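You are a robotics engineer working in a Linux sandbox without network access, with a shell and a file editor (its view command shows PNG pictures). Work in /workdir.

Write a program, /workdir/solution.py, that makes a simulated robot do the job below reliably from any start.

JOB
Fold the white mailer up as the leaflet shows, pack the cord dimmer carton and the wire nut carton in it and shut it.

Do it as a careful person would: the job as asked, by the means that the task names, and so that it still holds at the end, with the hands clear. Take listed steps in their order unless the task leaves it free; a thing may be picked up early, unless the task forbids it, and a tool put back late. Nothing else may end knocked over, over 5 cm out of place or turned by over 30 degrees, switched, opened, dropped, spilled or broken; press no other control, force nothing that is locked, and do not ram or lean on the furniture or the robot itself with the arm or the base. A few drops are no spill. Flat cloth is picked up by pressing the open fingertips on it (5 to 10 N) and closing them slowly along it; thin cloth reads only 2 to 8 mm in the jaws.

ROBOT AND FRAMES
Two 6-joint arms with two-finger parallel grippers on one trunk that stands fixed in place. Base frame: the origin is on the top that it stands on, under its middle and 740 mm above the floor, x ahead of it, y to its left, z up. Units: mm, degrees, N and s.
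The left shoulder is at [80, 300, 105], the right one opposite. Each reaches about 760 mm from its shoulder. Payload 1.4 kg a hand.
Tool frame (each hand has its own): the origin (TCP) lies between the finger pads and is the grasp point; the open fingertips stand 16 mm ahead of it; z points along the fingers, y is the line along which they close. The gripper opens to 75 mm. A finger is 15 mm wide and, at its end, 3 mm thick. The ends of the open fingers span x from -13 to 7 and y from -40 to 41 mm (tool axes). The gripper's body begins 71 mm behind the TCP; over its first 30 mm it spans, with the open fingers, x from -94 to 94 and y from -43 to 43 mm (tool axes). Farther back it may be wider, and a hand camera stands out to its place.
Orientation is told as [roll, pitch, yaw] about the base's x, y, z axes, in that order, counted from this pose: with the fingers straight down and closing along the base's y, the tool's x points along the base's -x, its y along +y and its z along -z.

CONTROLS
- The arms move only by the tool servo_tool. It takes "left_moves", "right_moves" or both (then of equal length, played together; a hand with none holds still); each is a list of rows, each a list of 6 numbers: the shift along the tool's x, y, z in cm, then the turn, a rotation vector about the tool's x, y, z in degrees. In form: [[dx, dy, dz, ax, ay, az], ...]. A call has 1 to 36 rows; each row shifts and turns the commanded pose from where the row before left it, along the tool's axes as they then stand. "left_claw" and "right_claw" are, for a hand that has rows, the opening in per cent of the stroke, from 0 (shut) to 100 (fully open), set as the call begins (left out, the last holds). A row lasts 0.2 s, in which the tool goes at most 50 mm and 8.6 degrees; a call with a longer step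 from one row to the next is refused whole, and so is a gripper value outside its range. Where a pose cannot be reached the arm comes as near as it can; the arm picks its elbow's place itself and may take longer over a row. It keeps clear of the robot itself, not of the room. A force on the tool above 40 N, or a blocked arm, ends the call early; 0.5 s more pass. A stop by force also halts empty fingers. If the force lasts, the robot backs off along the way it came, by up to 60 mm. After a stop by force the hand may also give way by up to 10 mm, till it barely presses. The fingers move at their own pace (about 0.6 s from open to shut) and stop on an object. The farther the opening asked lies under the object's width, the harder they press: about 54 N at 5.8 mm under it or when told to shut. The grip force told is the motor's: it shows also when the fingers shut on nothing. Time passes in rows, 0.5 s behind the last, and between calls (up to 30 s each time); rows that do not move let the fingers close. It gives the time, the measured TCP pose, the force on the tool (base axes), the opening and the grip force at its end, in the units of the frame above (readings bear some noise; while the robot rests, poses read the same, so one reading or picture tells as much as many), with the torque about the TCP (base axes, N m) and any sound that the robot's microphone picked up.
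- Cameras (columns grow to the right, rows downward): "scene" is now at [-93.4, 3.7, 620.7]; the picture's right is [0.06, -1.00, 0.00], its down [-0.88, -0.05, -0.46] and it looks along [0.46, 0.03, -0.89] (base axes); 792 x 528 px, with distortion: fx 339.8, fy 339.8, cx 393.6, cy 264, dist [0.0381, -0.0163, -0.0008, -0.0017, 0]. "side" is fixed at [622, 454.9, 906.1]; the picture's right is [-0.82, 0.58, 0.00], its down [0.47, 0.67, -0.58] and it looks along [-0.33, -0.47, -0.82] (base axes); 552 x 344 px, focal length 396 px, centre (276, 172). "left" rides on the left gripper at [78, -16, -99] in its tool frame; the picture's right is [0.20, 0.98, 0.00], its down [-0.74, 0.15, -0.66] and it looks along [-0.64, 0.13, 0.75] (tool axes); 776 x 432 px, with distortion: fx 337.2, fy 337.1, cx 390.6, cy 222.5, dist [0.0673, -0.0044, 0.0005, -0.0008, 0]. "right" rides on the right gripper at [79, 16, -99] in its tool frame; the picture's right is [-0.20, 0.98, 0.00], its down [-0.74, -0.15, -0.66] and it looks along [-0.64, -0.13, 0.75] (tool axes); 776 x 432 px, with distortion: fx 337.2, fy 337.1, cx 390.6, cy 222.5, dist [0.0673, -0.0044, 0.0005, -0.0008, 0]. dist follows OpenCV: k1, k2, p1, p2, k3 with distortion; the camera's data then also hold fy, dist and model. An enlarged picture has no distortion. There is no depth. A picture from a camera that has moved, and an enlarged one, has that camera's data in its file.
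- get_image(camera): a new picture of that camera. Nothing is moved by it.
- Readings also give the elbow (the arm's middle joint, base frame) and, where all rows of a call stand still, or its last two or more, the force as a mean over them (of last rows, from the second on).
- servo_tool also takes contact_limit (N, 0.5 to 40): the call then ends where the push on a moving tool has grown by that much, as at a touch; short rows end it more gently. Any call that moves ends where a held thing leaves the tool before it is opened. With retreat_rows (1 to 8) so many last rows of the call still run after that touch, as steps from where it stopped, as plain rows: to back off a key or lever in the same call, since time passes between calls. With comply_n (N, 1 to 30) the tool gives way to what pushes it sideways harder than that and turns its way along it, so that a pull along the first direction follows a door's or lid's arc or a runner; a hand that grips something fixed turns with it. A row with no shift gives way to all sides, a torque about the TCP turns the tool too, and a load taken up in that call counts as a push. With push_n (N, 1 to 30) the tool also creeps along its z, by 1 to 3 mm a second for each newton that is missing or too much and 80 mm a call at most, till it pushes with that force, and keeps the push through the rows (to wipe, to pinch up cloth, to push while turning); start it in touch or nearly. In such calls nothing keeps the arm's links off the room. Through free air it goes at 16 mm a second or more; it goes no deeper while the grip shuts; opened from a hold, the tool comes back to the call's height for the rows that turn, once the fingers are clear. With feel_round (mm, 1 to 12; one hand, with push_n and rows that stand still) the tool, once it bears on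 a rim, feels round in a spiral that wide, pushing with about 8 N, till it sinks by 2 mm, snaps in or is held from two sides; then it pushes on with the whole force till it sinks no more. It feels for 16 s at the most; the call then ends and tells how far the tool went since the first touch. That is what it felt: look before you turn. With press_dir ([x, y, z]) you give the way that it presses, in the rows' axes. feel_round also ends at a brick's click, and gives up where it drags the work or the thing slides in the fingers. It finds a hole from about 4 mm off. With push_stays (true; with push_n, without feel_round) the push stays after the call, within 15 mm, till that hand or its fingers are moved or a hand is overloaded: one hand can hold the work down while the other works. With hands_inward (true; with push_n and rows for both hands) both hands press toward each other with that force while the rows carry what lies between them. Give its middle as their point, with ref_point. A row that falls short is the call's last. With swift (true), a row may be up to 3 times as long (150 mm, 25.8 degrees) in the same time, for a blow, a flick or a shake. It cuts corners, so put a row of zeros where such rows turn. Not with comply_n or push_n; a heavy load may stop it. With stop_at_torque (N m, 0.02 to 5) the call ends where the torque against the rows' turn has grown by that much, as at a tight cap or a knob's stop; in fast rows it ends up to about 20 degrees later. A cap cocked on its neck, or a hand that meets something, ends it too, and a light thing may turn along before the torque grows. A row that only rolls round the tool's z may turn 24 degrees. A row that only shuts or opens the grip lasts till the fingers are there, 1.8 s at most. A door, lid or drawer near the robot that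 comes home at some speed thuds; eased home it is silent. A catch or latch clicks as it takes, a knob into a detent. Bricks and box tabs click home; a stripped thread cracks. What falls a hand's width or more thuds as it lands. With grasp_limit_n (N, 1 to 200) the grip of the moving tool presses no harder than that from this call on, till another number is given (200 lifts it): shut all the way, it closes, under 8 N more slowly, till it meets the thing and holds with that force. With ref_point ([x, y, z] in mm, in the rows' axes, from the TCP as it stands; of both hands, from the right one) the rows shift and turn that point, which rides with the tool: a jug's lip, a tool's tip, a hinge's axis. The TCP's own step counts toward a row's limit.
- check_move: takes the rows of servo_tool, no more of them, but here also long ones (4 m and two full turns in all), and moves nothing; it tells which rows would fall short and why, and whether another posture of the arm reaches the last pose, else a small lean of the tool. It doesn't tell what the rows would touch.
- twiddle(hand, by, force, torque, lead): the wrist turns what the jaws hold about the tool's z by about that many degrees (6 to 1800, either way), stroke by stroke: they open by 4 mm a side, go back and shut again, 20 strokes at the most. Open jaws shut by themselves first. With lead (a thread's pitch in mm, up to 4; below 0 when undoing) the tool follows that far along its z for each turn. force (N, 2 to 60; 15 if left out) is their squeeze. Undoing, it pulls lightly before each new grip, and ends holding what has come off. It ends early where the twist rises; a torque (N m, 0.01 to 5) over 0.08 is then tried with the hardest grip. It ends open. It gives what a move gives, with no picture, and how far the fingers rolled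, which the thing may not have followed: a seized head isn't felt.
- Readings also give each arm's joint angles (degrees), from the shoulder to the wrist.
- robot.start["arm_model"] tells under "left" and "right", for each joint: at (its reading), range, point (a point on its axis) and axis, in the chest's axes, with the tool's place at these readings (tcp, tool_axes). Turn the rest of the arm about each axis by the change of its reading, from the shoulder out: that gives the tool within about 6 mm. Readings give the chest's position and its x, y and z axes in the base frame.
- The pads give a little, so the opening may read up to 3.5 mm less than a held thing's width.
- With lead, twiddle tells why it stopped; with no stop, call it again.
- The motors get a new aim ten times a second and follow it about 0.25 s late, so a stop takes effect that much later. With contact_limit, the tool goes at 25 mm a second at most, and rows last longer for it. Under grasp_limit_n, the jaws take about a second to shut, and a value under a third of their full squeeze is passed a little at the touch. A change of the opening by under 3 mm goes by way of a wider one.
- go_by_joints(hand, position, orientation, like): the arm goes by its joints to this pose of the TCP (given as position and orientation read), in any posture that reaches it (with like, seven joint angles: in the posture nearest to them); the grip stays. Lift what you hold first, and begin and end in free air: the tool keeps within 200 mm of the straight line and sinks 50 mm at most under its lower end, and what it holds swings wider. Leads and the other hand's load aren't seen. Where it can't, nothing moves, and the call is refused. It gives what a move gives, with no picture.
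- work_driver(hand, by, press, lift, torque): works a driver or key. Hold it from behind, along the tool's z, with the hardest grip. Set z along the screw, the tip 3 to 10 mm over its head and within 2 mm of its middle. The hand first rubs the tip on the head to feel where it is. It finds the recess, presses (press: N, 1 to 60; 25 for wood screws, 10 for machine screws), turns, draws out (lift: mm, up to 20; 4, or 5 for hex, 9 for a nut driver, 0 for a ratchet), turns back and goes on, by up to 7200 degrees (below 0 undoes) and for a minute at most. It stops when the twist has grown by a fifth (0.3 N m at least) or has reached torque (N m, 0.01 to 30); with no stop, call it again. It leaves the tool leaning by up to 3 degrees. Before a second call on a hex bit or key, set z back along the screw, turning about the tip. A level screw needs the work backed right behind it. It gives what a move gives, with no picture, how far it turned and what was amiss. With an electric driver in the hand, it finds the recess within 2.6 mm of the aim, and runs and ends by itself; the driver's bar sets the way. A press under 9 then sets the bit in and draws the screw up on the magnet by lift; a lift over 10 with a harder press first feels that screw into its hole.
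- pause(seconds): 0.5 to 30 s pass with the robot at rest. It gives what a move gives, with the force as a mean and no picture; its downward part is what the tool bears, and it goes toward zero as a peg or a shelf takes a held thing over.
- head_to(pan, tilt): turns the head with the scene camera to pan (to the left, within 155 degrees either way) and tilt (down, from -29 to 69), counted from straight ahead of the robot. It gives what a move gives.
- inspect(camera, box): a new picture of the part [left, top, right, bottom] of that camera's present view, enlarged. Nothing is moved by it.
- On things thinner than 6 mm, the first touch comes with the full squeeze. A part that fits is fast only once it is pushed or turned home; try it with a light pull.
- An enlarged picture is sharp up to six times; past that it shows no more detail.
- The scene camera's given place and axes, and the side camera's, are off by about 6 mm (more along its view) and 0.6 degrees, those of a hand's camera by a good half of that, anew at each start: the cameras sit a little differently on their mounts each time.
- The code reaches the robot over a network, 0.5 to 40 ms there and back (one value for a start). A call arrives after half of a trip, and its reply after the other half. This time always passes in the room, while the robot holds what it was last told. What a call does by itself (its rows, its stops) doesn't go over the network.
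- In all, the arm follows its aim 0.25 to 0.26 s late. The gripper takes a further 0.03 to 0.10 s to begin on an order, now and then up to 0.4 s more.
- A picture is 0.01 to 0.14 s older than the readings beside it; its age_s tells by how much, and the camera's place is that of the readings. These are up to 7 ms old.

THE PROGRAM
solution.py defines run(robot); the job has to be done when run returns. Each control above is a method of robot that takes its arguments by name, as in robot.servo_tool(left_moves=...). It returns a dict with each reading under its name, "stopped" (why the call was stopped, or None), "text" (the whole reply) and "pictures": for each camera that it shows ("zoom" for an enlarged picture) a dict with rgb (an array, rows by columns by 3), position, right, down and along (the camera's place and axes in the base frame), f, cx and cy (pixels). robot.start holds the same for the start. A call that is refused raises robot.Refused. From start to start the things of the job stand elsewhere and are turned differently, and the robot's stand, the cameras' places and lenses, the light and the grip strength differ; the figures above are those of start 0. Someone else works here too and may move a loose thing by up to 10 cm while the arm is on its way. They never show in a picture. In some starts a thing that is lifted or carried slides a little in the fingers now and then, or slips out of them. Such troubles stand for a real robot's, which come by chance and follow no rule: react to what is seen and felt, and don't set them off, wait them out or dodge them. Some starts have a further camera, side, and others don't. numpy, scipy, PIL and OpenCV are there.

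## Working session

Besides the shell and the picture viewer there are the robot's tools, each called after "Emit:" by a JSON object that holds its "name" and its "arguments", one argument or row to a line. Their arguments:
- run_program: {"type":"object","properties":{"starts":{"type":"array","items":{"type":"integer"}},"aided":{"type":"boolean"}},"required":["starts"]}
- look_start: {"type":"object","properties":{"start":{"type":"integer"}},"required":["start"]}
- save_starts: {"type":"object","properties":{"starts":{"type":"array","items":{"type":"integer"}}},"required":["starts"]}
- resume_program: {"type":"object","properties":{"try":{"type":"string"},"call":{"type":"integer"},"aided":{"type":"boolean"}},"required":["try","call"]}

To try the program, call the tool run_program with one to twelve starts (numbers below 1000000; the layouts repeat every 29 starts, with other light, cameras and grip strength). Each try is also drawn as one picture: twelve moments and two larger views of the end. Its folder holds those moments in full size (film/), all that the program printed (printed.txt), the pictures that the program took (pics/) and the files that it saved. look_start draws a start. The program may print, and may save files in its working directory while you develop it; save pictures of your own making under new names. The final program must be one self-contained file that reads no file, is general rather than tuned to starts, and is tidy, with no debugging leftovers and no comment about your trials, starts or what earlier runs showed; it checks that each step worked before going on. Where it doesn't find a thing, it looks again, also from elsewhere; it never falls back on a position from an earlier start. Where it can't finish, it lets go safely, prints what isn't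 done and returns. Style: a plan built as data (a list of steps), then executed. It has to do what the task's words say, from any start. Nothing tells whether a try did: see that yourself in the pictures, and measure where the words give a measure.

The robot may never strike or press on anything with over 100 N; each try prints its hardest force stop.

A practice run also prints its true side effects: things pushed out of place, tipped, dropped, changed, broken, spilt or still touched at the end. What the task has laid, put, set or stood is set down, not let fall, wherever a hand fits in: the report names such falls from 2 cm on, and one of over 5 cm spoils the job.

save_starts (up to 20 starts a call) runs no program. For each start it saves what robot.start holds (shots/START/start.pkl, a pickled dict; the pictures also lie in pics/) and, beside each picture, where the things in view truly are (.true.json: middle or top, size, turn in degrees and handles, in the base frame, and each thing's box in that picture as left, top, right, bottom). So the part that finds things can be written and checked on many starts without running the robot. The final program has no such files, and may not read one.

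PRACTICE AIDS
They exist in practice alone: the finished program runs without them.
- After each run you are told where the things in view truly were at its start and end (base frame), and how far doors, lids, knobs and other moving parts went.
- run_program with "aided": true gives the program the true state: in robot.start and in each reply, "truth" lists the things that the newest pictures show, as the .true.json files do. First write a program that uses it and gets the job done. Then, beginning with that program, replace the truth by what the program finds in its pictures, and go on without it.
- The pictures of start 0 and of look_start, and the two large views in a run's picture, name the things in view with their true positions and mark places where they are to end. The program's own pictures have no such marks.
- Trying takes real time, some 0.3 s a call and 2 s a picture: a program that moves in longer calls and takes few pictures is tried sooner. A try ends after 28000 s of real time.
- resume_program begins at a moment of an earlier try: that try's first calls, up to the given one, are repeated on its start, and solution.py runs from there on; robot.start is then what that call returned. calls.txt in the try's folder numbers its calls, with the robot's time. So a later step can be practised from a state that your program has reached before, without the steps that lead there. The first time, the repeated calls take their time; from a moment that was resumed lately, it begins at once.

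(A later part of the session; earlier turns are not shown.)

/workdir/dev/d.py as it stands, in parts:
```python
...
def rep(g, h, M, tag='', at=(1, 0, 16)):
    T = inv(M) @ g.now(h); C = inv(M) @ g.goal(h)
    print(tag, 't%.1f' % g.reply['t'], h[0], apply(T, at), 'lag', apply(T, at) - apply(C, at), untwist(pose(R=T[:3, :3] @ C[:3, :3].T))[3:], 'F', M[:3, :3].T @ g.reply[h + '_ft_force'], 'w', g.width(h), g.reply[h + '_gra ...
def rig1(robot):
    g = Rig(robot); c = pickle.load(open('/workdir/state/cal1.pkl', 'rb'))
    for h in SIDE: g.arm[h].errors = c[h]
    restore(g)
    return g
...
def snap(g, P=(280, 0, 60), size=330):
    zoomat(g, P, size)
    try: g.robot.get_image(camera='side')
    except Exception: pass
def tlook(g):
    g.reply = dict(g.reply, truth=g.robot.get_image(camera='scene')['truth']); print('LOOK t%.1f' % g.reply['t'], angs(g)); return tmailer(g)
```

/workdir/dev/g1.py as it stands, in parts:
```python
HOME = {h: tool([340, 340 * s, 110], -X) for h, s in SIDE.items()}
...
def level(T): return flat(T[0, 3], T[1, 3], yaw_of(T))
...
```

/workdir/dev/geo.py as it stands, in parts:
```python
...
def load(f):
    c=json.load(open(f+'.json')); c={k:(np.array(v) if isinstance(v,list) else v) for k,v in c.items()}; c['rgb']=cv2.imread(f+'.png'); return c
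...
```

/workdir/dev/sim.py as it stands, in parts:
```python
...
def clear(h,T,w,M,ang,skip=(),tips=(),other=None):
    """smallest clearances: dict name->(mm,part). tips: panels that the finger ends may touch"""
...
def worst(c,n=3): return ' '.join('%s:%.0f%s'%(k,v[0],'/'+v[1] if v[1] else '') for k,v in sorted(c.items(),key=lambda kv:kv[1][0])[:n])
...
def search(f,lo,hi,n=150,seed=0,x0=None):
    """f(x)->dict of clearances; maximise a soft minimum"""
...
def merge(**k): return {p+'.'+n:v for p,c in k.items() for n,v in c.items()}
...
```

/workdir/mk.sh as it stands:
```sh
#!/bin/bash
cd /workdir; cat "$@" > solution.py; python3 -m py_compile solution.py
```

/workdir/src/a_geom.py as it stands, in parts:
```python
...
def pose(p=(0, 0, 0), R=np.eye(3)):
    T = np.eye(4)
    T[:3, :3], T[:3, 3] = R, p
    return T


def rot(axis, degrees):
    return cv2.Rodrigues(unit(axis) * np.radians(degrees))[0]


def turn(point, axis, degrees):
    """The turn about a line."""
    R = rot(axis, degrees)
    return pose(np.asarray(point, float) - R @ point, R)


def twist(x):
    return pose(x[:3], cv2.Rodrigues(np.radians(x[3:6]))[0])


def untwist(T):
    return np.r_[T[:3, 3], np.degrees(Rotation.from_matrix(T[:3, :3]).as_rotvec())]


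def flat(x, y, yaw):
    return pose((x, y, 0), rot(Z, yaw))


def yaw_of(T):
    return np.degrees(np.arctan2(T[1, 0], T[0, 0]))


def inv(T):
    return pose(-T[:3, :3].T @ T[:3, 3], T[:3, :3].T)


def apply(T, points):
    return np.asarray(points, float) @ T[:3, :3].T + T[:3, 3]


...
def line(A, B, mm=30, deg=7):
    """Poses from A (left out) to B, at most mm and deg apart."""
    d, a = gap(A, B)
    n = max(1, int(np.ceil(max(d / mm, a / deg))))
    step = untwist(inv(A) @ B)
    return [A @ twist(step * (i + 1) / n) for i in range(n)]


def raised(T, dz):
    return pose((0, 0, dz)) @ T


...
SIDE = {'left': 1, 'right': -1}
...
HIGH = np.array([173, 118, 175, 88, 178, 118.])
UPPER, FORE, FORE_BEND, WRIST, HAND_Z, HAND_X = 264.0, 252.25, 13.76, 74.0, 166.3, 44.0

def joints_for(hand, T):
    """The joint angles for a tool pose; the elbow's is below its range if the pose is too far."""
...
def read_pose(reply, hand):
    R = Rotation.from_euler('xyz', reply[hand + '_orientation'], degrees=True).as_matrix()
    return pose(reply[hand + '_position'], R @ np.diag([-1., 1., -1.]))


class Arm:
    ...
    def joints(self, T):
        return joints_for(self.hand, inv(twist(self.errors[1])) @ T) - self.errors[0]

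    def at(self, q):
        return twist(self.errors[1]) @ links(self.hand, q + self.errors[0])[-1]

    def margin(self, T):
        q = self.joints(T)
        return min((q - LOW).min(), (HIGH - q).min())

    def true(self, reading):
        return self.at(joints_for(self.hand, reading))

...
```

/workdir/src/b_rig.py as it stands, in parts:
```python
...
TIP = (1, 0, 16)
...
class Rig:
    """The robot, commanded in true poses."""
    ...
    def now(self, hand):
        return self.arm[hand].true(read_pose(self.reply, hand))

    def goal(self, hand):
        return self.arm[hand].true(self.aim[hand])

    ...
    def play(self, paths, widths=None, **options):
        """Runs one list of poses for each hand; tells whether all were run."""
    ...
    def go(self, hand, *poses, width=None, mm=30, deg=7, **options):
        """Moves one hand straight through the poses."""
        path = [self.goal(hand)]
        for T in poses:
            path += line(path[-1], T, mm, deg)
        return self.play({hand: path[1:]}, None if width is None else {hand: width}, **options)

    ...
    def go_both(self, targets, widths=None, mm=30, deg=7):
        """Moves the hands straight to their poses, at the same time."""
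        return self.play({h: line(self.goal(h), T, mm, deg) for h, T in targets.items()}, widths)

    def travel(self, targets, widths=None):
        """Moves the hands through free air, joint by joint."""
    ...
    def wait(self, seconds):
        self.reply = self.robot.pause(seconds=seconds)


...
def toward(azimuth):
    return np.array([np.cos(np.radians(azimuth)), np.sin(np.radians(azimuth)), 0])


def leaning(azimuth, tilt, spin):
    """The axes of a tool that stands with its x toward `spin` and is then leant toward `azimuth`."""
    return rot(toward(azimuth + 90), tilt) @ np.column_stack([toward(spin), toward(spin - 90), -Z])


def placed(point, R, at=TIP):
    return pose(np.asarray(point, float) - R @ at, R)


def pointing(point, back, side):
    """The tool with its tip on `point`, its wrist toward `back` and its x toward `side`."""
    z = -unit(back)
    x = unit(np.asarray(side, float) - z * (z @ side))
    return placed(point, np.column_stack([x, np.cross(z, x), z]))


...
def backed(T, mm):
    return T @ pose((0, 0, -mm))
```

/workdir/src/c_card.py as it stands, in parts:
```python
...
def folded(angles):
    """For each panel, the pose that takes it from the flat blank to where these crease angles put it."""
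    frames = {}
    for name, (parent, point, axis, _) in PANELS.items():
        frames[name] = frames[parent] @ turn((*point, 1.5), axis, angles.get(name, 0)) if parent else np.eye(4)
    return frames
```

```bash
cd /workdir
cat > dev/s10.py <<'EOF'
exec(open('/workdir/dev/sim.py').read())
G = pointing([51.5 + 35, 66, 1.5], toward(30), toward(120))
def st(M,phi,fr):
    K=M@turn([-51.5,0,1.5],-Y,phi); ang={'front':fr,'back':phi}
    return K@folded(ang)['front']@G,K,ang
for M in (flat(322,-5,-4),flat(330,-30,-10),flat(340,-20,0)):
  B=M@placed([-94,-68,3],leaning(221,40,292))
  print(M[:2,3])
  for phi,fr in ((0,40),(30,35),(60,25),(90,15),(110,10),(120,10),(130,10)):
    T,K,ang=st(M,phi,fr)
    print(phi,worst(clear('left',T,3,K,ang,skip=('front','left front ear'),other=(B,0))),'|',worst(clear('right',B,0,K,ang,tips=('back','right back ear','lid'))))
for M in (flat(322,-5,-4),flat(370,0,-4),flat(370,0,-25),flat(350,-40,-30),flat(380,-40,-15)):
  print(M[:2,3],yaw_of(M))
  for phi,fr in ((130,10),(150,5),(165,0),(170,0)):
    T,K,ang=st(M,phi,fr)
    print(phi,worst(clear('left',T,3,K,ang,skip=('front','left front ear')),4),joints_for('left',T))
EOF
python3 dev/s10.py
```

```text
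[322.  -5.]
0 joints:-102 left outer:30/f+0 floor:31/f-0 | right wing:12/f+0 right back ear:19/f+1 back:19/f+1
30 joints:-6 left outer:30/f-0 floor:31/f-0 | right wing:12/f+0 right back ear:19/f+1 back:19/f+1
60 joints:20 left outer:30/f-0 floor:31/f-0 | right wing:12/f+0 right back ear:19/f+1 back:19/f+1
90 left outer:30/f-0 floor:32/f-0 joints:39 | right wing:12/f+0 right back ear:19/f+1 back:19/f+1
110 hand:18 left outer:30/f-0 floor:32/f-0 | right outer:11/body right wing:12/f+0 right front ear:13/body
120 hand:16 left outer:30/f-0 floor:32/f-0 | right outer:-1/body right front ear:-1/body front:-1/body
130 hand:19 joints:26 left outer:30/f-0 | front:-1/body right front ear:-1/body right inner:-1/cam
[330. -30.]
0 joints:-102 left outer:30/f+0 floor:31/f-0 | right wing:12/f+0 right back ear:19/f+1 back:19/f+1
30 joints:-102 left outer:30/f-0 floor:31/f-0 | right wing:12/f+0 right back ear:19/f+1 back:19/f+1
60 joints:15 left outer:30/f-0 floor:31/f-0 | right wing:12/f+0 right back ear:19/f+1 back:19/f+1
90 left outer:30/f-0 floor:32/f-0 joints:39 | right wing:12/f+0 right back ear:19/f+1 back:19/f+1
110 hand:17 left outer:30/f-0 floor:32/f-0 | right outer:11/body right wing:12/f+0 right front ear:13/body
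120 hand:13 left outer:30/f-0 floor:32/f-0 | right outer:-1/body right front ear:-1/body front:-1/body
130 hand:15 joints:23 left outer:30/f-0 | front:-1/body right front ear:-1/body right inner:-1/cam
[340. -20.]
0 joints:-102 left outer:30/f+0 floor:31/f-0 | right wing:12/f+0 joints:18 right back ear:19/f+1
30 joints:-5 left outer:30/f-0 floor:31/f-0 | right wing:12/f+0 joints:18 right back ear:19/f+1
60 joints:22 left outer:30/f-0 floor:31/f-0 | right wing:12/f+0 joints:18 right back ear:19/f+1
90 left outer:30/f-0 floor:32/f-0 joints:42 | right wing:12/f+0 joints:18 right back ear:19/f+1
110 hand:24 left outer:30/f-0 floor:32/f-0 | right outer:11/body right wing:12/f+0 right front ear:13/body
120 hand:24 left outer:30/f-0 floor:32/f-0 | right outer:-1/body right front ear:-1/body front:-1/body
130 mast:22 left outer:30/f-0 hand:30 | front:-1/body right front ear:-1/body right inner:-1/cam
[322.  -5.] -4.0
130 joints:26 left outer:30/f-0 mast:31 floor:32/f-0 [ 94.  -34.4 149.3  23.1 131.6 -30.8]
150 mast:-17 joints:16 left outer:30/f-0 floor:32/f-0 [111.6 -19.7 159.3   7.3 154.1 -22.9]
165 mast:-24 table:12/body joints:12 flap:21/body [118.5   1.3 162.5  -9.6 165.6 -18.9]
170 mast:-25 table:-6/body joints:8 flap:12/f-2 [120.2  12.2 163.3 -21.4 170.4 -21.1]
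[370.   0.] -4.0
130 joints:23 left outer:30/f-0 floor:32/f-0 left top:64/f+1 [ 77.4 -36.7 152.   14.5 119.5 -44.9]
150 joints:7 mast:18 left outer:30/f-0 floor:32/f-0 [ 96.1 -27.5 167.7 -12.4 143.4 -45. ]
165 joints:-1 mast:7 table:12/body flap:21/body [104.3   3.6 175.6 -56.  155.8 -51.6]
170 table:-6/body joints:-1 mast:6 flap:12/f-2 [106.3  28.6 176.5 -89.  160.  -60.2]
[370.   0.] -25.000000000000004
130 joints:19 left outer:30/f-0 floor:32/f-0 left top:64/f+1 [ 35.3 -50.7 156.5  21.1  68.1 -82.9]
150 joints:-4 left outer:30/f-0 floor:32/f-0 table:56/body [ 42.5 -83.8 178.8  17.2  76.1 -82.5]
165 joints:-77 table:12/body flap:21/body lid:30/f-0 [  50.  -164.8  185.6   82.3   84.3  -83.7]
170 joints:-114 table:-6/body flap:12/f-2 left wing:18/f-0 [  53.  -201.7  181.1  119.3   87.6  -85.3]
[350. -40.] -29.999999999999996
130 joints:19 left outer:30/f-0 floor:32/f-0 left top:64/f+1 [ 42.7 -45.6 155.5  16.4  70.  -81.3]
150 joints:-4 left outer:30/f-0 floor:32/f-0 table:56/body [ 50.1 -70.8 179.1   3.6  78.5 -81.5]
165 joints:-70 table:12/body flap:21/body lid:30/f-0 [  56.7 -158.3  189.4   71.9   86.   -83.3]
170 joints:-125 table:-6/body flap:12/f-2 left wing:18/f-0 [  59.1 -212.6  183.6  127.6   88.8  -85.1]
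[380. -40.] -14.999999999999998
130 joints:22 left outer:30/f-0 floor:32/f-0 left top:64/f+1 [ 63.1 -36.1 153.1   7.3  99.2 -61. ]
150 joints:1 left outer:30/f-0 floor:32/f-0 mast:50 [ 79.3 -35.  174.2 -24.3 119.4 -64.1]
165 joints:-10 table:12/body flap:21/body lid:30/f-0 [ 88.4  19.3 184.7 -96.7 131.2 -70.8]
170 joints:-51 table:-6/body flap:12/f-2 left wing:18/f-0 [  90.9   58.6  182.8 -139.1  134.8  -76.3]
```

```bash
cd /workdir && cat > dev/s10.py <<'EOF'
exec(open('/workdir/dev/sim.py').read())
G = pointing([51.5 + 35, 66, 1.5], toward(30), toward(120))
def st(M,phi,fr):
    K=M@turn([-51.5,0,1.5],-Y,phi); ang={'front':fr,'back':phi}
    return K@folded(ang)['front']@G,K,ang
for M in (flat(322,-5,-4),flat(350,-30,-4),flat(350,-60,-15),flat(350,-100,-25),flat(360,-60,-5)):
  print(M[:2,3],yaw_of(M))
  for phi,fr in ((165,0),(165,-15),(165,-30)):
    T,K,ang=st(M,phi,fr)
    print(phi,fr,worst(clear('left',T,3,K,ang,skip=('front','left front ear')),4),joints_for('left',T))
EOF
python3 dev/s10.py; python3 - <<'EOF'
import json,glob
for s in range(0,29):
    t=json.load(open(glob.glob('/workdir/shots/%d/pics/*scene.true.json'%s)[0]))
    if s==0: print(type(t), t if isinstance(t,dict) and len(str(t))<600 else str(t)[:600])
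    break
EOF
```

```text
[322.  -5.] -4.0
165 0 mast:-24 table:12/body joints:12 flap:21/body [118.5   1.3 162.5  -9.6 165.6 -18.9]
165 -15 mast:-22 joints:16 left outer:30/f+0 floor:32/f+0 [112.1 -16.9 159.2   8.5 150.3 -16.7]
165 -30 mast:7 joints:20 left outer:30/f+0 floor:31/f+0 [101.  -28.6 154.6  19.5 132.  -19.3]
[350. -30.] -4.0
165 0 mast:-29 joints:8 table:12/body flap:21/body [107.8   7.2 166.9 -46.  158.7 -46.3]
165 -15 mast:-23 joints:15 left outer:30/f+0 floor:32/f+0 [101.5 -13.8 160.3  -9.  144.  -32.5]
165 -30 mast:20 joints:22 left outer:30/f+0 floor:31/f+0 [ 91.3 -23.1 153.1   9.3 126.  -29.2]
[350. -60.] -14.999999999999998
165 0 joints:-4 mast:4 table:12/body flap:21/body [ 99.7  12.4 179.2 -80.3 141.9 -65.3]
165 -15 joints:5 mast:9 left outer:30/f+0 floor:32/f+0 [ 92.  -25.  170.4 -22.  128.2 -51.7]
165 -30 joints:16 left outer:30/f+0 floor:31/f+0 lid:45/f-0 [ 80.6 -31.3 158.8   3.3 110.6 -46.5]
[ 350. -100.] -25.000000000000004
165 0 joints:-12 table:12/body flap:21/body mast:29 [ 84.1  21.6 182.9 -99.8 117.5 -75.5]
165 -15 joints:2 left outer:30/f+0 floor:32/f+0 mast:32 [ 77.2 -25.9 173.  -30.2 106.7 -65.6]
165 -30 joints:16 left outer:30/f+0 floor:31/f+0 lid:45/f-0 [ 68.4 -29.1 158.7  -1.7  93.3 -60.9]
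[360. -60.] -5.0
165 0 mast:-32 joints:11 table:12/body flap:21/body [102.7  12.8 163.9 -56.5 153.6 -54.8]
165 -15 mast:-22 joints:18 left outer:30/f+0 floor:32/f+0 [ 96.9  -7.9 157.4 -17.1 140.  -38.9]
165 -30 joints:25 mast:26 left outer:30/f+0 floor:31/f+0 [ 87.8 -16.3 149.5   3.8 123.  -33.2]
<class 'dict'> {'time_s': 0.0, 'things': [{'name': 'white mailer', 'centre': [172.0, 8.0, 2.0], 'size': [176.0, 103.0, 3.0], 'yaw': 101.0, 'tilt': 0, 'foot_top_z': [0.0, 3.0], 'box': [350, 260, 445, 320]}, {'name': 'cord dimmer carton', 'centre': [195.0, 359.0, 9.0], 'size': [110.0, 50.0, 18.0], 'yaw': -64.0, 'tilt': 0, 'foot_top_z': [0.0, 18.0], 'box': [217, 247, 254, 279]}, {'name': 'white mailer inside', 'top': [168.0, 7.0, 3.0], 'size': [132.0, 76.0], 'yaw': 101.0}, {'name': 'wire nut carton', 'centre': [300.0, -334.0, 9.0], 'size': [75.0, 48.0, 18.0], 'yaw': -130.0, 'tilt': 0, 'foot_top_z': [0.0, 18.0],
```

```bash
cd /workdir && cat > dev/s10.py <<'EOF'
exec(open('/workdir/dev/sim.py').read())
G = pointing([51.5 + 35, 66, 1.5], toward(30), toward(120))
def st(M,phi,fr):
    K=M@turn([-51.5,0,1.5],-Y,phi); ang={'front':fr,'back':phi}
    return K@folded(ang)['front']@G,K,ang
for M in (flat(280,0,30),flat(290,-10,20),flat(290,10,15)):
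  def f(x):
    B=M@placed([-94,x[3],3],leaning(*x[:3])); out={}
    for phi,fr in ((0,45),(70,20),(115,-4)):
      T,K,ang=st(M,phi,fr)
      out.update(merge(**{'A%d'%phi:clear('left',T,3,K,ang,skip=('front','left front ear'),other=(B,0)),'B%d'%phi:clear('right',B,0,K,ang,tips=('back','right back ear','lid','right wing'))}))
    return out
  search(f,[170,25,200,-75],[260,50,330,-30],100,x0=[221,40,292,-68])
M=flat(300,0,20)
for fr in (100,110,120,130):
    ang={'front':fr,'back':90}; T=M@folded(ang)['front']@G
    print(fr,worst(clear('left',T,3,M,ang,skip=('front','left front ear')),4))
EOF
time python3 dev/s10.py
```

```text
[207.5  42.3 270.7 -53.9] B0.joints:11 B70.joints:11 B115.joints:11 B115.front:12/body B115.floor:12/body
[200.2  38.2 300.4 -65.9] A115.hand:9 B115.front:12/body B115.floor:12/body B0.joints:12 B70.joints:12
[194.4  44.7 285.3 -60.5] A0.joints:7 A115.hand:12 B115.lid:16/f+1 B0.lid:16/f+1 B70.lid:16/f+1
100 flap:29/body lid:29/body floor:29/f-0 left wing:33/body
110 lid:1/body left wing:9/body flap:10/arm floor:27/f-0
120 flap:-27/arm left wing:-1/wrist lid:-1/body back:14/body
130 flap:-11/arm left back ear:-1/body lid:-1/body left wing:-1/wrist
real	0m14.902s
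user	0m14.825s
sys	0m0.144s
```

```bash
cd /workdir && ls runs/*/log.pkl; cat > dev/lg.py <<'EOF'
exec(open('/workdir/src/a_geom.py').read())
import pickle,sys
np.set_printoptions(precision=1,suppress=True,linewidth=170)
L=pickle.load(open(sys.argv[1]+'/log.pkl','rb'))
for h in SIDE:
  prev=None; print(h)
  for aim,r in L:
    qa=joints_for(h,aim[h]); qm=joints_for(h,read_pose(r,h))
    if prev is None or abs(qa-prev).max()>.01: print('%5.1f'%r['t'],'dq',(qa-prev) if prev is not None else 0,'lag',qm-qa,'F',np.array(r[h+'_ft_force']))
    prev=qa
EOF
python3 dev/lg.py runs/030_start1 | head -60
```

```text
runs/033_start1/log.pkl
runs/034_start1/log.pkl
runs/035_start1/log.pklTraceback (most recent call last):
  File "/workdir/dev/lg.py", line 4, in <module>
    L=pickle.load(open(sys.argv[1]+'/log.pkl','rb'))
                  ~~~~^^^^^^^^^^^^^^^^^^^^^^^^^^^^^
FileNotFoundError: [Errno 2] No such file or directory: 'runs/030_start1/log.pkl'
```

```bash
cd /workdir && cat > dev/t2.py <<'EOF'
def run(robot):
    g = Rig(robot); rng = np.random.default_rng(0)
    g.travel({h: HOME[h] for h in SIDE})
    for k in range(30):
        T = {}
        for h, s in SIDE.items():
            while True:
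                if k % 3 == 0: C = placed([rng.uniform(220, 360), s * rng.uniform(180, 330), rng.uniform(90, 130)], leaning(s * rng.uniform(60, 180), rng.uniform(0, 45), s * rng.uniform(60, 200)))
                else: C = g.goal(h) @ twist(rng.normal(size=6) * [8, 8, 8, 2, 2, 2] * rng.choice([.3, 1]))
                if g.arm[h].margin(C) > 8: break
            T[h] = C
        g.travel(T)
EOF
./mk.sh src/a_geom.py src/b_rig.py src/c_card.py dev/d.py dev/g1.py dev/t2.py
```

```text
(no output)
```

Emit:
{"name": "run_program", "arguments": {
  "starts": [1,30,59]
}}

```text
start 1: the program ran to its end; ended at 42 s after 31 calls; force stops 0; side effects: none; picture: runs/036_start1/film.png
truly, at the start (base frame, mm): white mailer middle [296.0, 7.0, 2.0], turned 95.0 degrees; cord dimmer carton middle [250.0, 429.0, 9.0], turned 46.0 degrees; white mailer inside top [292.0, 7.0, 3.0], turned 95.0 degrees; wire nut carton middle [250.0, -322.0, 9.0], turned -56.0 degrees; white mailer left inner wall middle [314.0, -181.0, 2.0], turned to -0.0 degrees (shut 90.0, open 0.0); white mailer left wall top middle [311.0, -147.0, 2.0], turned to -0.0 degrees (shut 90.0, open 0.0); yellow t-shirt middle [50.0, 578.0, 35.0], its own corners (two of the hem, then the upper outer ends) [[77.0, 536.0, 1.0], [40.0, 576.0, 1.0], [77.0, 691.0, 1.0], [86.0, 608.0, 1.0]], the middle of its top edge [71.0, 610.0, 58.0], 16% lying open; white mailer left front ear middle [388.0, -92.0, 2.0], turned to -0.0 degrees (shut 90.0, open 0.0); white mailer left outer wall middle [308.0, -112.0, 2.0], turned to -0.0 degrees (shut 90.0, open 0.0); white mailer left back ear middle [225.0, -108.0, 2.0], turned to 0.0 degrees (shut 90.0, open 0.0); white mailer right inner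 wall middle [278.0, 195.0, 2.0], turned to -0.0 degrees (shut 90.0, open 0.0); white mailer front wall middle [378.0, 15.0, 2.0], turned to 0.0 degrees (shut 90.0, open 0.0); white mailer left lid wing middle [142.0, -108.0, 2.0], turned to 0.0 degrees (shut 90.0, open 0.0); white mailer right wall top middle [281.0, 161.0, 2.0], turned to -0.0 degrees (shut 90.0, open 0.0); white mailer back wall middle [213.0, -1.0, 2.0], turned to -0.0 degrees (shut 90.0, open 0.0); white mailer right outer wall middle [285.0, 127.0, 2.0], turned to -0.0 degrees (shut 90.0, open 0.0)
truly, at the end (base frame, mm): white mailer middle [296.0, 7.0, 2.0], turned 95.0 degrees; cord dimmer carton middle [250.0, 429.0, 9.0], turned 46.0 degrees; white mailer inside top [292.0, 7.0, 3.0], turned 95.0 degrees; wire nut carton middle [250.0, -322.0, 9.0], turned -56.0 degrees; white mailer left inner wall middle [314.0, -181.0, 2.0], turned to -0.0 degrees (shut 90.0, open 0.0); white mailer right inner wall middle [278.0, 195.0, 2.0], turned to -0.0 degrees (shut 90.0, open 0.0); white mailer left wall top middle [311.0, -147.0, 2.0], turned to -0.0 degrees (shut 90.0, open 0.0); white mailer right wall top middle [281.0, 161.0, 2.0], turned to -0.0 degrees (shut 90.0, open 0.0); white mailer left outer wall middle [308.0, -112.0, 2.0], turned to -0.0 degrees (shut 90.0, open 0.0); white mailer right outer wall middle [285.0, 127.0, 2.0], turned to -0.0 degrees (shut 90.0, open 0.0); white mailer left back ear middle [225.0, -108.0, 2.0], turned to 0.0 degrees (shut 90.0, open 0.0); white mailer right back ear middle [205.0, 107.0, 2.0], turned to 0.0 degrees (shut 90.0, open 0.0); white mailer right front ear middle [367.0, 122.0, 2.0], turned to -0.0 degrees (shut 90.0, open 0.0); white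 mailer left lid wing middle [142.0, -108.0, 2.0], turned to 0.0 degrees (shut 90.0, open 0.0); white mailer left front ear middle [388.0, -92.0, 2.0], turned to -0.0 degrees (shut 90.0, open 0.0); white mailer right lid wing middle [123.0, 91.0, 2.0], turned to 0.0 degrees (shut 90.0, open 0.0)
truly, parts that move: white mailer left inner wall turns from 90 (shut) to 0 (open) degrees: -0 at the start, -0 to -0 on the way, -0 at the end; white mailer left wall top turns from 90 (shut) to 0 (open) degrees: -0 at the start, -0 to -0 on the way, -0 at the end; white mailer left front ear turns from 90 (shut) to 0 (open) degrees: -0 at the start, -0 to -0 on the way, -0 at the end; white mailer left outer wall turns from 90 (shut) to 0 (open) degrees: -0 at the start, -0 to -0 on the way, -0 at the end; white mailer left back ear turns from 90 (shut) to 0 (open) degrees: 0 at the start, 0 to 0 on the way, 0 at the end; white mailer right inner wall turns from 90 (shut) to 0 (open) degrees: -0 at the start, -0 to -0 on the way, -0 at the end; white mailer front wall turns from 90 (shut) to 0 (open) degrees: 0 at the start, 0 to 0 on the way, 0 at the end; white mailer left lid wing turns from 90 (shut) to 0 (open) degrees: 0 at the start, 0 to 0 on the way, 0 at the end

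start 30: the program ran to its end; ended at 42 s after 31 calls; force stops 0; side effects: none; picture: runs/036_start30/film.png
truly, at the start (base frame, mm): white mailer middle [296.0, 7.0, 2.0], turned 95.0 degrees; cord dimmer carton middle [250.0, 429.0, 9.0], turned 46.0 degrees; white mailer inside top [292.0, 7.0, 3.0], turned 95.0 degrees; wire nut carton middle [250.0, -322.0, 9.0], turned -56.0 degrees; white mailer left inner wall middle [314.0, -181.0, 2.0], turned to -0.0 degrees (shut 90.0, open 0.0); white mailer left wall top middle [311.0, -147.0, 2.0], turned to -0.0 degrees (shut 90.0, open 0.0); yellow t-shirt middle [50.0, 578.0, 35.0], its own corners (two of the hem, then the upper outer ends) [[77.0, 536.0, 1.0], [40.0, 576.0, 1.0], [77.0, 691.0, 1.0], [86.0, 608.0, 1.0]], the middle of its top edge [71.0, 610.0, 58.0], 16% lying open; white mailer left front ear middle [388.0, -92.0, 2.0], turned to -0.0 degrees (shut 90.0, open 0.0); white mailer left outer wall middle [308.0, -112.0, 2.0], turned to -0.0 degrees (shut 90.0, open 0.0); white mailer left back ear middle [225.0, -108.0, 2.0], turned to 0.0 degrees (shut 90.0, open 0.0); white mailer right inner wall middle [278.0, 195.0, 2.0], turned to -0.0 degrees (shut 90.0, open 0.0); white mailer front wall middle [378.0, 15.0, 2.0], turned to 0.0 degrees (shut 90.0, open 0.0); white mailer left lid wing middle [142.0, -108.0, 2.0], turned to 0.0 degrees (shut 90.0, open 0.0); white mailer right wall top middle [281.0, 161.0, 2.0], turned to -0.0 degrees (shut 90.0, open 0.0); white mailer back wall middle [213.0, -1.0, 2.0], turned to -0.0 degrees (shut 90.0, open 0.0); white mailer right outer wall middle [285.0, 127.0, 2.0], turned to -0.0 degrees (shut 90.0, open 0.0)
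truly, at the end (base frame, mm): white mailer middle [296.0, 7.0, 2.0], turned 95.0 degrees; cord dimmer carton middle [250.0, 429.0, 9.0], turned 46.0 degrees; white mailer inside top [292.0, 7.0, 3.0], turned 95.0 degrees; wire nut carton middle [250.0, -322.0, 9.0], turned -56.0 degrees; white mailer left inner wall middle [314.0, -181.0, 2.0], turned to -0.0 degrees (shut 90.0, open 0.0); white mailer right inner wall middle [278.0, 195.0, 2.0], turned to -0.0 degrees (shut 90.0, open 0.0); white mailer left wall top middle [311.0, -147.0, 2.0], turned to -0.0 degrees (shut 90.0, open 0.0); white mailer right wall top middle [281.0, 161.0, 2.0], turned to -0.0 degrees (shut 90.0, open 0.0); white mailer left outer wall middle [308.0, -112.0, 2.0], turned to -0.0 degrees (shut 90.0, open 0.0); white mailer right outer wall middle [285.0, 127.0, 2.0], turned to -0.0 degrees (shut 90.0, open 0.0); white mailer left back ear middle [225.0, -108.0, 2.0], turned to 0.0 degrees (shut 90.0, open 0.0); white mailer right back ear middle [205.0, 107.0, 2.0], turned to 0.0 degrees (shut 90.0, open 0.0); white mailer right front ear middle [367.0, 122.0, 2.0], turned to -0.0 degrees (shut 90.0, open 0.0); white mailer left lid wing middle [142.0, -108.0, 2.0], turned to 0.0 degrees (shut 90.0, open 0.0); white mailer left front ear middle [388.0, -92.0, 2.0], turned to -0.0 degrees (shut 90.0, open 0.0); white mailer right lid wing middle [123.0, 91.0, 2.0], turned to 0.0 degrees (shut 90.0, open 0.0)
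truly, parts that move: white mailer left inner wall turns from 90 (shut) to 0 (open) degrees: -0 at the start, -0 to -0 on the way, -0 at the end; white mailer left wall top turns from 90 (shut) to 0 (open) degrees: -0 at the start, -0 to -0 on the way, -0 at the end; white mailer left front ear turns from 90 (shut) to 0 (open) degrees: -0 at the start, -0 to -0 on the way, -0 at the end; white mailer left outer wall turns from 90 (shut) to 0 (open) degrees: -0 at the start, -0 to -0 on the way, -0 at the end; white mailer left back ear turns from 90 (shut) to 0 (open) degrees: 0 at the start, 0 to 0 on the way, 0 at the end; white mailer right inner wall turns from 90 (shut) to 0 (open) degrees: -0 at the start, -0 to -0 on the way, -0 at the end; white mailer front wall turns from 90 (shut) to 0 (open) degrees: 0 at the start, 0 to 0 on the way, 0 at the end; white mailer left lid wing turns from 90 (shut) to 0 (open) degrees: 0 at the start, 0 to 0 on the way, 0 at the end

start 59: the program ran to its end; ended at 42 s after 31 calls; force stops 0; side effects: none; picture: runs/036_start59/film.png
truly, at the start (base frame, mm): white mailer middle [296.0, 7.0, 2.0], turned 95.0 degrees; cord dimmer carton middle [250.0, 429.0, 9.0], turned 46.0 degrees; white mailer inside top [292.0, 7.0, 3.0], turned 95.0 degrees; wire nut carton middle [250.0, -322.0, 9.0], turned -56.0 degrees; white mailer left inner wall middle [314.0, -181.0, 2.0], turned to -0.0 degrees (shut 90.0, open 0.0); white mailer left wall top middle [311.0, -147.0, 2.0], turned to -0.0 degrees (shut 90.0, open 0.0); yellow t-shirt middle [50.0, 578.0, 35.0], its own corners (two of the hem, then the upper outer ends) [[77.0, 536.0, 1.0], [40.0, 576.0, 1.0], [77.0, 691.0, 1.0], [86.0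, 608.0, 1.0]], the middle of its top edge [71.0, 610.0, 58.0], 16% lying open; white mailer left front ear middle [388.0, -92.0, 2.0], turned to -0.0 degrees (shut 90.0, open 0.0); white mailer left outer wall middle [308.0, -112.0, 2.0], turned to -0.0 degrees (shut 90.0, open 0.0); white mailer left back ear middle [225.0, -108.0, 2.0], turned to 0.0 degrees (shut 90.0, open 0.0); white mailer right inner wall middle [278.0, 195.0, 2.0], turned to -0.0 degrees (shut 90.0, open 0.0); white mailer front wall middle [378.0, 15.0, 2.0], turned to 0.0 degrees (shut 90.0, open 0.0); white mailer left lid wing middle [142.0, -108.0, 2.0], turned to 0.0 degrees (shut 90.0, open 0.0); white mailer right wall top middle [281.0, 161.0, 2.0], turned to -0.0 degrees (shut 90.0, open 0.0); white mailer back wall middle [213.0, -1.0, 2.0], turned to -0.0 degrees (shut 90.0, open 0.0); white mailer right outer wall middle [285.0, 127.0, 2.0], turned to -0.0 degrees (shut 90.0, open 0.0)
truly, at the end (base frame, mm): white mailer middle [296.0, 7.0, 2.0], turned 95.0 degrees; cord dimmer carton middle [250.0, 429.0, 9.0], turned 46.0 degrees; white mailer inside top [292.0, 7.0, 3.0], turned 95.0 degrees; wire nut carton middle [250.0, -322.0, 9.0], turned -56.0 degrees; white mailer left inner wall middle [314.0, -181.0, 2.0], turned to -0.0 degrees (shut 90.0, open 0.0); white mailer right inner wall middle [278.0, 195.0, 2.0], turned to -0.0 degrees (shut 90.0, open 0.0); white mailer left wall top middle [311.0, -147.0, 2.0], turned to -0.0 degrees (shut 90.0, open 0.0); white mailer right wall top middle [281.0, 161.0, 2.0], turned to -0.0 degrees (shut 90.0, open 0.0); white mailer left outer wall middle [308.0, -112.0, 2.0], turned to -0.0 degrees (shut 90.0, open 0.0); white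 mailer right outer wall middle [285.0, 127.0, 2.0], turned to -0.0 degrees (shut 90.0, open 0.0); white mailer left back ear middle [225.0, -108.0, 2.0], turned to 0.0 degrees (shut 90.0, open 0.0); white mailer right back ear middle [205.0, 107.0, 2.0], turned to 0.0 degrees (shut 90.0, open 0.0); white mailer right front ear middle [367.0, 122.0, 2.0], turned to -0.0 degrees (shut 90.0, open 0.0); white mailer left lid wing middle [142.0, -108.0, 2.0], turned to 0.0 degrees (shut 90.0, open 0.0); white mailer left front ear middle [388.0, -92.0, 2.0], turned to -0.0 degrees (shut 90.0, open 0.0); white mailer right lid wing middle [123.0, 91.0, 2.0], turned to 0.0 degrees (shut 90.0, open 0.0)
truly, parts that move: white mailer left inner wall turns from 90 (shut) to 0 (open) degrees: -0 at the start, -0 to -0 on the way, -0 at the end; white mailer left wall top turns from 90 (shut) to 0 (open) degrees: -0 at the start, -0 to -0 on the way, -0 at the end; white mailer left front ear turns from 90 (shut) to 0 (open) degrees: -0 at the start, -0 to -0 on the way, -0 at the end; white mailer left outer wall turns from 90 (shut) to 0 (open) degrees: -0 at the start, -0 to -0 on the way, -0 at the end; white mailer left back ear turns from 90 (shut) to 0 (open) degrees: 0 at the start, 0 to 0 on the way, 0 at the end; white mailer right inner wall turns from 90 (shut) to 0 (open) degrees: -0 at the start, -0 to -0 on the way, -0 at the end; white mailer front wall turns from 90 (shut) to 0 (open) degrees: 0 at the start, 0 to 0 on the way, 0 at the end; white mailer left lid wing turns from 90 (shut) to 0 (open) degrees: 0 at the start, 0 to 0 on the way, 0 at the end
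```

```bash
cd /workdir && cat > dev/lg2.py <<'EOF'
exec(open('/workdir/src/a_geom.py').read())
import pickle,sys
np.set_printoptions(precision=2,suppress=True,linewidth=170)
for run in ('036_start1','036_start30','036_start59'):
 L=pickle.load(open('runs/'+run+'/log.pkl','rb'))
 for h in SIDE:
  qa=np.array([joints_for(h,a[h]) for a,r in L]); qm=np.array([joints_for(h,read_pose(r,h)) for a,r in L])
  lag=(qm-qa)[1:]; dm=np.diff(qm,axis=0); da=np.diff(qa,axis=0)
  up=[lag[da[:,j]>2.5,j] for j in range(6)]; dn=[lag[da[:,j]<-2.5,j] for j in range(6)]
  U,D=np.array([np.median(u) for u in up]),np.array([np.median(u) for u in dn])
  print(run,h,'band',(D-U)/2,'mid',(D+U)/2,'sd',np.array([np.r_[u-u.mean(),d-d.mean()].std() for u,d in zip(up,dn)]))
  if run=='036_start1' and h=='left':
    for k in range(15): print(da[k],lag[k])
EOF
python3 dev/lg2.py
```

```text
036_start1 left band [-0.12  0.08  0.13  0.08  0.14  0.23] mid [-0.11  0.06 -0.08  0.08  0.02  0.09] sd [0.3  0.16 0.19 0.18 0.26 0.29]
[ 23.7  -58.75  54.61 -32.25   5.3  -97.66] [ 0.02  0.21 -0.2   0.17 -0.12  0.38]
[-0.37  1.43 -1.32  0.76 -0.39 -0.43] [ 0.14 -0.29  0.35 -0.29  0.22  0.08]
[ 3.    4.23 -5.35  3.72  5.05  1.23] [ 0.01 -0.14  0.33 -0.4   0.05  0.01]
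[-18.02  27.96 -19.85  23.43 -16.59  48.3 ] [ 0.25 -0.27  0.2  -0.31  0.18 -0.  ]
[ 0.9   4.6  -3.78  3.21  0.41 -0.83] [-0.05  0.06  0.05 -0.14 -0.11  0.01]
[-1.32  5.52 -4.25  2.47 -1.78 -0.5 ] [ 0.12 -0.28  0.22 -0.08  0.04 -0.01]
[ 42.7  -15.42  20.43 -46.48  34.8   -7.3 ] [ 0.14  0.36 -0.24  0.15  0.06  0.47]
[-2.55 -3.19 -0.64  3.41 -4.53 -0.64] [-0.21  0.18 -0.31  0.01 -0.16 -0.32]
[-1.01  1.8   1.32 -1.29  0.38 -2.39] [-0.25  0.23 -0.7   0.51 -0.34 -0.11]
[-21.44 -17.19  -0.24  25.94 -24.46   6.61] [ 0.81  0.05 -0.19 -0.    0.47  0.61]
[ 1.48  1.61 -1.06 -0.25  0.69  1.1 ] [ 0.26  0.01 -0.15  0.2  -0.12  0.34]
[-1.89 -3.4   1.21  0.8  -3.4  -2.24] [ 1.02  0.05 -0.07 -0.23  0.76  0.99]
[-57.33  11.75  -3.16   7.55 -37.64  36.11] [-0.26  0.04  0.02  0.1  -0.06 -0.41]
[-0.06 -0.18 -1.12  1.68  0.98 -0.27] [-0.06  0.12 -0.04  0.04 -0.15 -0.22]
[ 1.03 -0.42  0.17 -0.71 -0.38  1.3 ] [-0.16  0.48 -0.28  0.34  0.13 -0.21]
036_start1 right band [0.01 0.04 0.08 0.17 0.2  0.11] mid [-0.17  0.06 -0.07  0.05 -0.01 -0.04] sd [0.16 0.21 0.19 0.2  0.15 0.22]
036_start30 left band [0.03 0.13 0.01 0.13 0.2  0.11] mid [ 0.16  0.05  0.1  -0.21  0.14  0.1 ] sd [0.37 0.26 0.22 0.22 0.26 0.28]
036_start30 right band [0.2  0.18 0.12 0.22 0.17 0.3 ] mid [ 0.11 -0.2   0.04  0.07 -0.06 -0.17] sd [0.3  0.29 0.27 0.24 0.16 0.35]
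036_start59 left band [ 0.23 -0.01  0.04  0.21  0.16  0.06] mid [ 0.07  0.03  0.02 -0.09  0.03 -0.06] sd [0.21 0.15 0.17 0.22 0.17 0.3 ]
036_start59 right band [-0.07  0.11  0.07  0.14  0.14  0.24] mid [-0.07  0.04  0.03 -0.03 -0.1  -0.05] sd [0.13 0.11 0.18 0.16 0.12 0.28]
```

```bash
cd /workdir && cut -c1-330 runs/030_start1/printed.txt; sed -n 25,45p runs/030_start1/calls.txt | tr '\n' ';'
```

```text
restored /workdir/runs/027_start1/aims.pkl 11.2
dragged t15.6 l [  0.1 117.    1.7] lag [ 6.2 -4.6  1.7] [-0.9 -1.5 -0.3] F [ 3.9 -0.8  7.6] w 29.5 0.0  M ([274.0, -4.0, 2.0], 117.0, 0) 
dragged t15.6 r [   0.6 -118.     1.8] lag [-5.  -0.4  1.8] [-0.   1.1 -0.4] F [-1.  -0.8  1.9] w 29.5 0.0  M ([274.0, -4.0, 2.0], 117.0, 0) 
LOOK t17.5 M ([274.0, -4.0, 2.0], 117.0, 0) 
closed t29.2 l [45.7 41.9 -0.8] lag [-1.2  1.9 10.3] [-0.1 -0.2  0.2] F [ 2.1 -3.1 23.9] w 69.1 8.8  M ([275.0, -3.0, 2.0], 117.0, 0) 
roll t31.0 l [45.7 41.9 -0.3] lag [-0.5  1.9 10.6] [-0.  -0.2 -0. ] F [ 0.9 -2.5 23.2] w 68.2 13.3  M ([275.0, -3.0, 2.0], 117.0, 0) frwa=17.3
LOOK t39.8 M ([275.0, -3.0, 2.0], 117.0, 0) frwa=5.4
B t43.1 r [-177.1 -109.6    0.3] lag [-2.1  0.4  5.3] [0.1 0.7 0.1] F [ 1.4 -3.9 24. ] w 9.4 0.2  M ([275.0, -3.0, 2.0], 117.0, 0) frwa=5.4
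A t43.1 l [126.2  70.    0.8] lag [2.2 0.  1.3] [ 0.  -0.3  0.1] F [-0.5  0.3  0.2] w 30.0 0.0  M ([275.0, -3.0, 2.0], 117.0, 0) frwa=5.4
under t44.5 l [109.   69.3   0.6] lag [ 3.  -0.7  1.1] [-0.3 -0.6  0.3] F [ 1.1 -0.2  0.4] w 30.0 0.1  M ([275.0, -3.0, 2.0], 117.0, 0) frwa=5.4
in t45.8 l [82.7 65.5 20.7] lag [ 4.4 -0.5 -3.3] [-0.5 -1.3 -0.2] F [ 4.2  1.  -0.4] w 30.2 0.9  M ([274.0, -2.0, 8.0], 117.0, 5) frwa=6.4 li=2.2 bawa=2.3
pinch t47.2 l [78.5 66.7 26.3] lag [0.2 0.7 2.3] [0.5 0.3 0.5] F [4.7 3.5 3. ] w 2.6 57.1  M ([273.0, -2.0, 2.0], 117.0, 0) frwa=38.6
fold t50.9 l [25.  60.6 25.7] lag [ 1.1 -5.4  8.6] [-1.1 -1.5 -0.1] F [-4.3  2.4 11.1] w 2.9 57.2  M ([278.0, -5.0, 2.0], 116.0, 0) rifrea=-4.7 frwa=140.6
held t60.4 l [24.5 60.7 24.4] lag [ 0.6 -5.3  7.3] [-0.7 -1.6 -0.5] F [-3.7  0.7  7.9] w 2.6 56.8  M ([278.0, -5.0, 2.0], 116.0, 0) rifrea=-12.9 frwa=142.7
back t62.7 l [57.9 58.6 39.9] lag [ 2.8 -7.4  5.6] [-2.1 -1.1 -0.8] F [-1.   3.7  9.5] w 2.6 57.0  M ([278.0, -5.0, 2.0], 116.0, 0) rifrea=-1.1 frwa=85.0
strut t64.1 l [52.9 58.8 40.8] lag [15.7 -7.2  4.5] [-1.7 -4.7 -1.1] F [5.1 0.7 6.5] w 2.6 57.4  M ([278.0, -5.0, 2.0], 116.0, 0) rifrea=-1.1 frwa=90.0
swing t65.6 l [30.8 67.7 74.3] lag [11.   1.7  2.3] [ 0.5 -2.9  0.9] F [ 2.   1.7 -1. ] w 2.6 57.1  M ([267.0, 0.0, 23.0], 119.0, 12) leliwi=2.0 rifrea=-1.1 frwa=91.9 lebaea=1.4 li=6.8 bawa=4.7 leouwa=0.8
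swing t67.1 l [  2.7  72.2 103.7] lag [14.3  6.2  5.4] [ 0.7 -4.   1.9] F [4.2 0.7 0.2] w 2.6 57.2  M ([255.0, -1.0, 45.0], 120.0, 27) leliwi=2.0 rifrea=-1.1 frwa=93.9 lebaea=1.4 li=15.4 bawa=11.2 leouwa=0.8
swing t68.6 l [-30.3  74.3 125.2] lag [21.9  8.3 15. ] [ 0.8 -7.1  1.9] F [6.3 3.4 2.5] w 2.6 57.1  M ([242.0, -6.0, 66.0], 121.0, 41) leliwi=1.1 rifrea=-1.1 frwa=98.9 lebaea=1.4 li=27.2 bawa=13.9 leouwa=0.8
Traceback (most recent call last):
  File "solution.py", line 439, in run
    front(g, M); M = tlook(g); snap(g)
    ~~~~~^^^^^^
  File "solution.py", line 428, in front
    g.play({h: [S(p) for p in np.linspace(k + 5, k + 25, 5)]}); rep(g, h, M, 'swing')
    ~~~~~~^^^^^^^^^^^^^^^^^^^^^^^^^^^^^^^^^^^^^^^^^^^^^^^^^^^^
  File "solution.py", line 373, in _p2
    r = _play2(self, *a, **k); _aims[key(self.reply)] = dict(self.aim); pickle.dump(_aims, open('aims.pkl', 'wb')); return r
  File "solution.py", line 350, in _p
    r = _play(self, *a, **k)
  File "solution.py", line 196, in play
    raise Trouble('an arm fell short of its pose')
<run_path>.Trouble: an arm fell short of its pose
25 36.5 s pause;26 37.4 s servo_tool;27 38.6 s servo_tool;28 39.8 s servo_tool;29 39.8 s get_image;30 42.2 s servo_tool;31 43.1 s servo_tool;32 44.5 s servo_tool;33 45.8 s servo_tool;34 45.8 s inspect;35 45.8 s get_image;36 47.2 s servo_tool;37 50.9 s servo_tool;38 50.9 s inspect;39 50.9 s get_image;40 60.4 s pause;41 62.7 s servo_tool;42 64.1 s servo_tool;43 65.6 s servo_tool;44 67.1 s servo_tool;45 68.6 s servo_tool;
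```

```bash
cd /workdir && python3 - <<'EOF'
s=open('src/a_geom.py').read()
s=s.replace('''UPPER, FORE, FORE_BEND''','''STIFFNESS = np.array([300, 400, 300, 14, 14, 8.5]) * 1000
UPPER, FORE, FORE_BEND''',1)
s+='''
    def loaded(self, T, force, at=(1, 0, 16)):
        """Where to aim so that the soft joints rest at T while the tool's point `at` exerts this force."""
        q, point = self.joints(T), apply(T, at)
        slope = np.array([apply(self.at(q + 0.01 * e), at) - point for e in np.eye(6)]) / np.radians(0.01)
        return self.at(q + np.degrees(slope @ force / STIFFNESS))
'''
open('src/a_geom.py','w').write(s)
s=open('dev/d.py').read()
s+='''
def checked(robot):
    st = robot.servo_tool
    def f(**k):
        r = robot.check_move(**{n: v for n, v in k.items() if n.endswith('_moves')})
        if 'short' in r['text'] and not r['text'].startswith('All'): print('  CHECK', r['text'][:400].replace('\\n', ' | '))
        elif not hasattr(robot, '_seen'): robot._seen = 1; print('  check ok text:', r['text'][:300])
        return st(**k)
    robot.servo_tool = f
'''
open('dev/d.py','w').write(s)
EOF
cat > dev/g2.py <<'EOF'
def wedge(g, M):
    h, o = 'left', 'right'
    B = M @ placed([-175, -110, 3], leaning(240, 8, 150))
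    W = lambda a: M @ folded({'front': a})['front'] @ G
    R = (inv(M) @ W(40))[:3, :3]
    low = (7, -18, 16) if R[2, 1] > 0 else (7, 18, 16)
    E = lambda x, z: M @ placed([x, 70, z], R, low)
    g.travel({o: raised(B, 50), h: E(126, 40)}, {o: 10, h: 30})
    g.go_both({o: raised(B, -8), h: E(124, -0.5)})
    g.go(h, E(106, -0.5), mm=5)
    g.go(h, W(40), mm=6)
    g.grip(h, 0); rep(g, h, M, 'pinch')
    g.play({h: [raised(W(a), -4) for a in np.linspace(45, 80, 6)]}); rep(g, h, M, 'fold')
    g.go(o, raised(B, 60))
def swing(g, M):
    h, o = 'left', 'right'
    A = g.arm[h]
    grip = inv(M @ folded({'front': 80})['front']) @ g.now(h); print('grip', apply(grip, TIP))
    def S(M, phi):
        return M @ turn([-51.5, 0, 1.5], -Y, phi) @ folded({'front': 80 - .64 * phi})['front'] @ grip
    def state(M):
        c = apply(inv(M) @ g.now(h) @ inv(grip), (51.5, 0, 1.5)); return c, np.degrees(np.arctan2(c[2] - 1.5, c[0] + 51.5)), np.hypot(c[2] - 1.5, c[0] + 51.5)
    goal = flat(322, -5, -4)
    B = placed([-94, -64, 3], leaning(221, 40, 292))
    g.play({h: [S(K, 0) for K in line(M, goal, 12, 4)]})
    M = level(g.now(h) @ inv(S(np.eye(4), 0))); print('est', M[:2, 3], yaw_of(M)); rep(g, h, M, 'shifted')
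    g.travel({o: raised(M @ B, 60)}, {o: 0}); g.go(o, M @ B); g.go(o, g.arm[o].loaded(M @ B, -18 * Z)); rep(g, o, M, 'B')
    def L(M, phi, strut, push):
        u = rot(-Y, phi); return A.loaded(S(M, phi), M[:3, :3] @ u @ [-strut, 0, push])
    for k in range(0, 112, 28):
        g.play({h: [L(M, p, 5, 1 + p / 90) for p in np.linspace(k + 5, k + 28, 5)]}); rep(g, h, M, 'swing'); print(state(M))
    snap(g)
    g.go(o, M @ B, backed(raised(M @ B, 8), 50), pose((0, -150, 0)) @ backed(raised(M @ B, 8), 50)); rep(g, h, M, 'alone')
    end = flat(355, -45, -8)
    Ms = [M @ twist(untwist(inv(M) @ end) * u) for u in np.linspace(0, 1, 13)[1:]]
    for k in range(0, 12, 4):
        g.play({h: [A.loaded(S(K, p), -5 * Z + 1.5 * X) for K, p in list(zip(Ms, np.linspace(116, 165, 12)))[k:k + 4]]}); rep(g, h, end, 'close'); print(state(end))
    snap(g); g.wait(9); rep(g, h, end, 'held')
    g.play({h: [A.loaded(S(end, p), -2 * Z) for p in np.linspace(160, 95, 12)]}); rep(g, h, end, 'open')
    M = flat(310, -20, 0); Ms = [end @ twist(untwist(inv(end) @ M) * u) for u in np.linspace(0, 1, 17)[1:]]
    g.play({h: [S(K, p) for K, p in zip(Ms, np.linspace(90, 0, 16))]}); rep(g, h, M, 'down')
    g.play({h: [raised(M @ folded({'front': a})['front'] @ grip, -3) for a in np.linspace(85, 110, 5)]}); rep(g, h, M, 'front')
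    g.wait(9); snap(g)
    T = M @ folded({'front': 75})['front'] @ grip
    g.go(h, T); g.grip(h, 60); tlook(g)
def run(robot):
    g = rig1(robot); checked(robot); M = flat(275, -3, 27)
    wedge(g, M); swing(g, flat(273, -2, 27))
EOF
./mk.sh src/a_geom.py src/b_rig.py src/c_card.py dev/d.py dev/g1.py dev/g2.py
```

```text
(no output)
```

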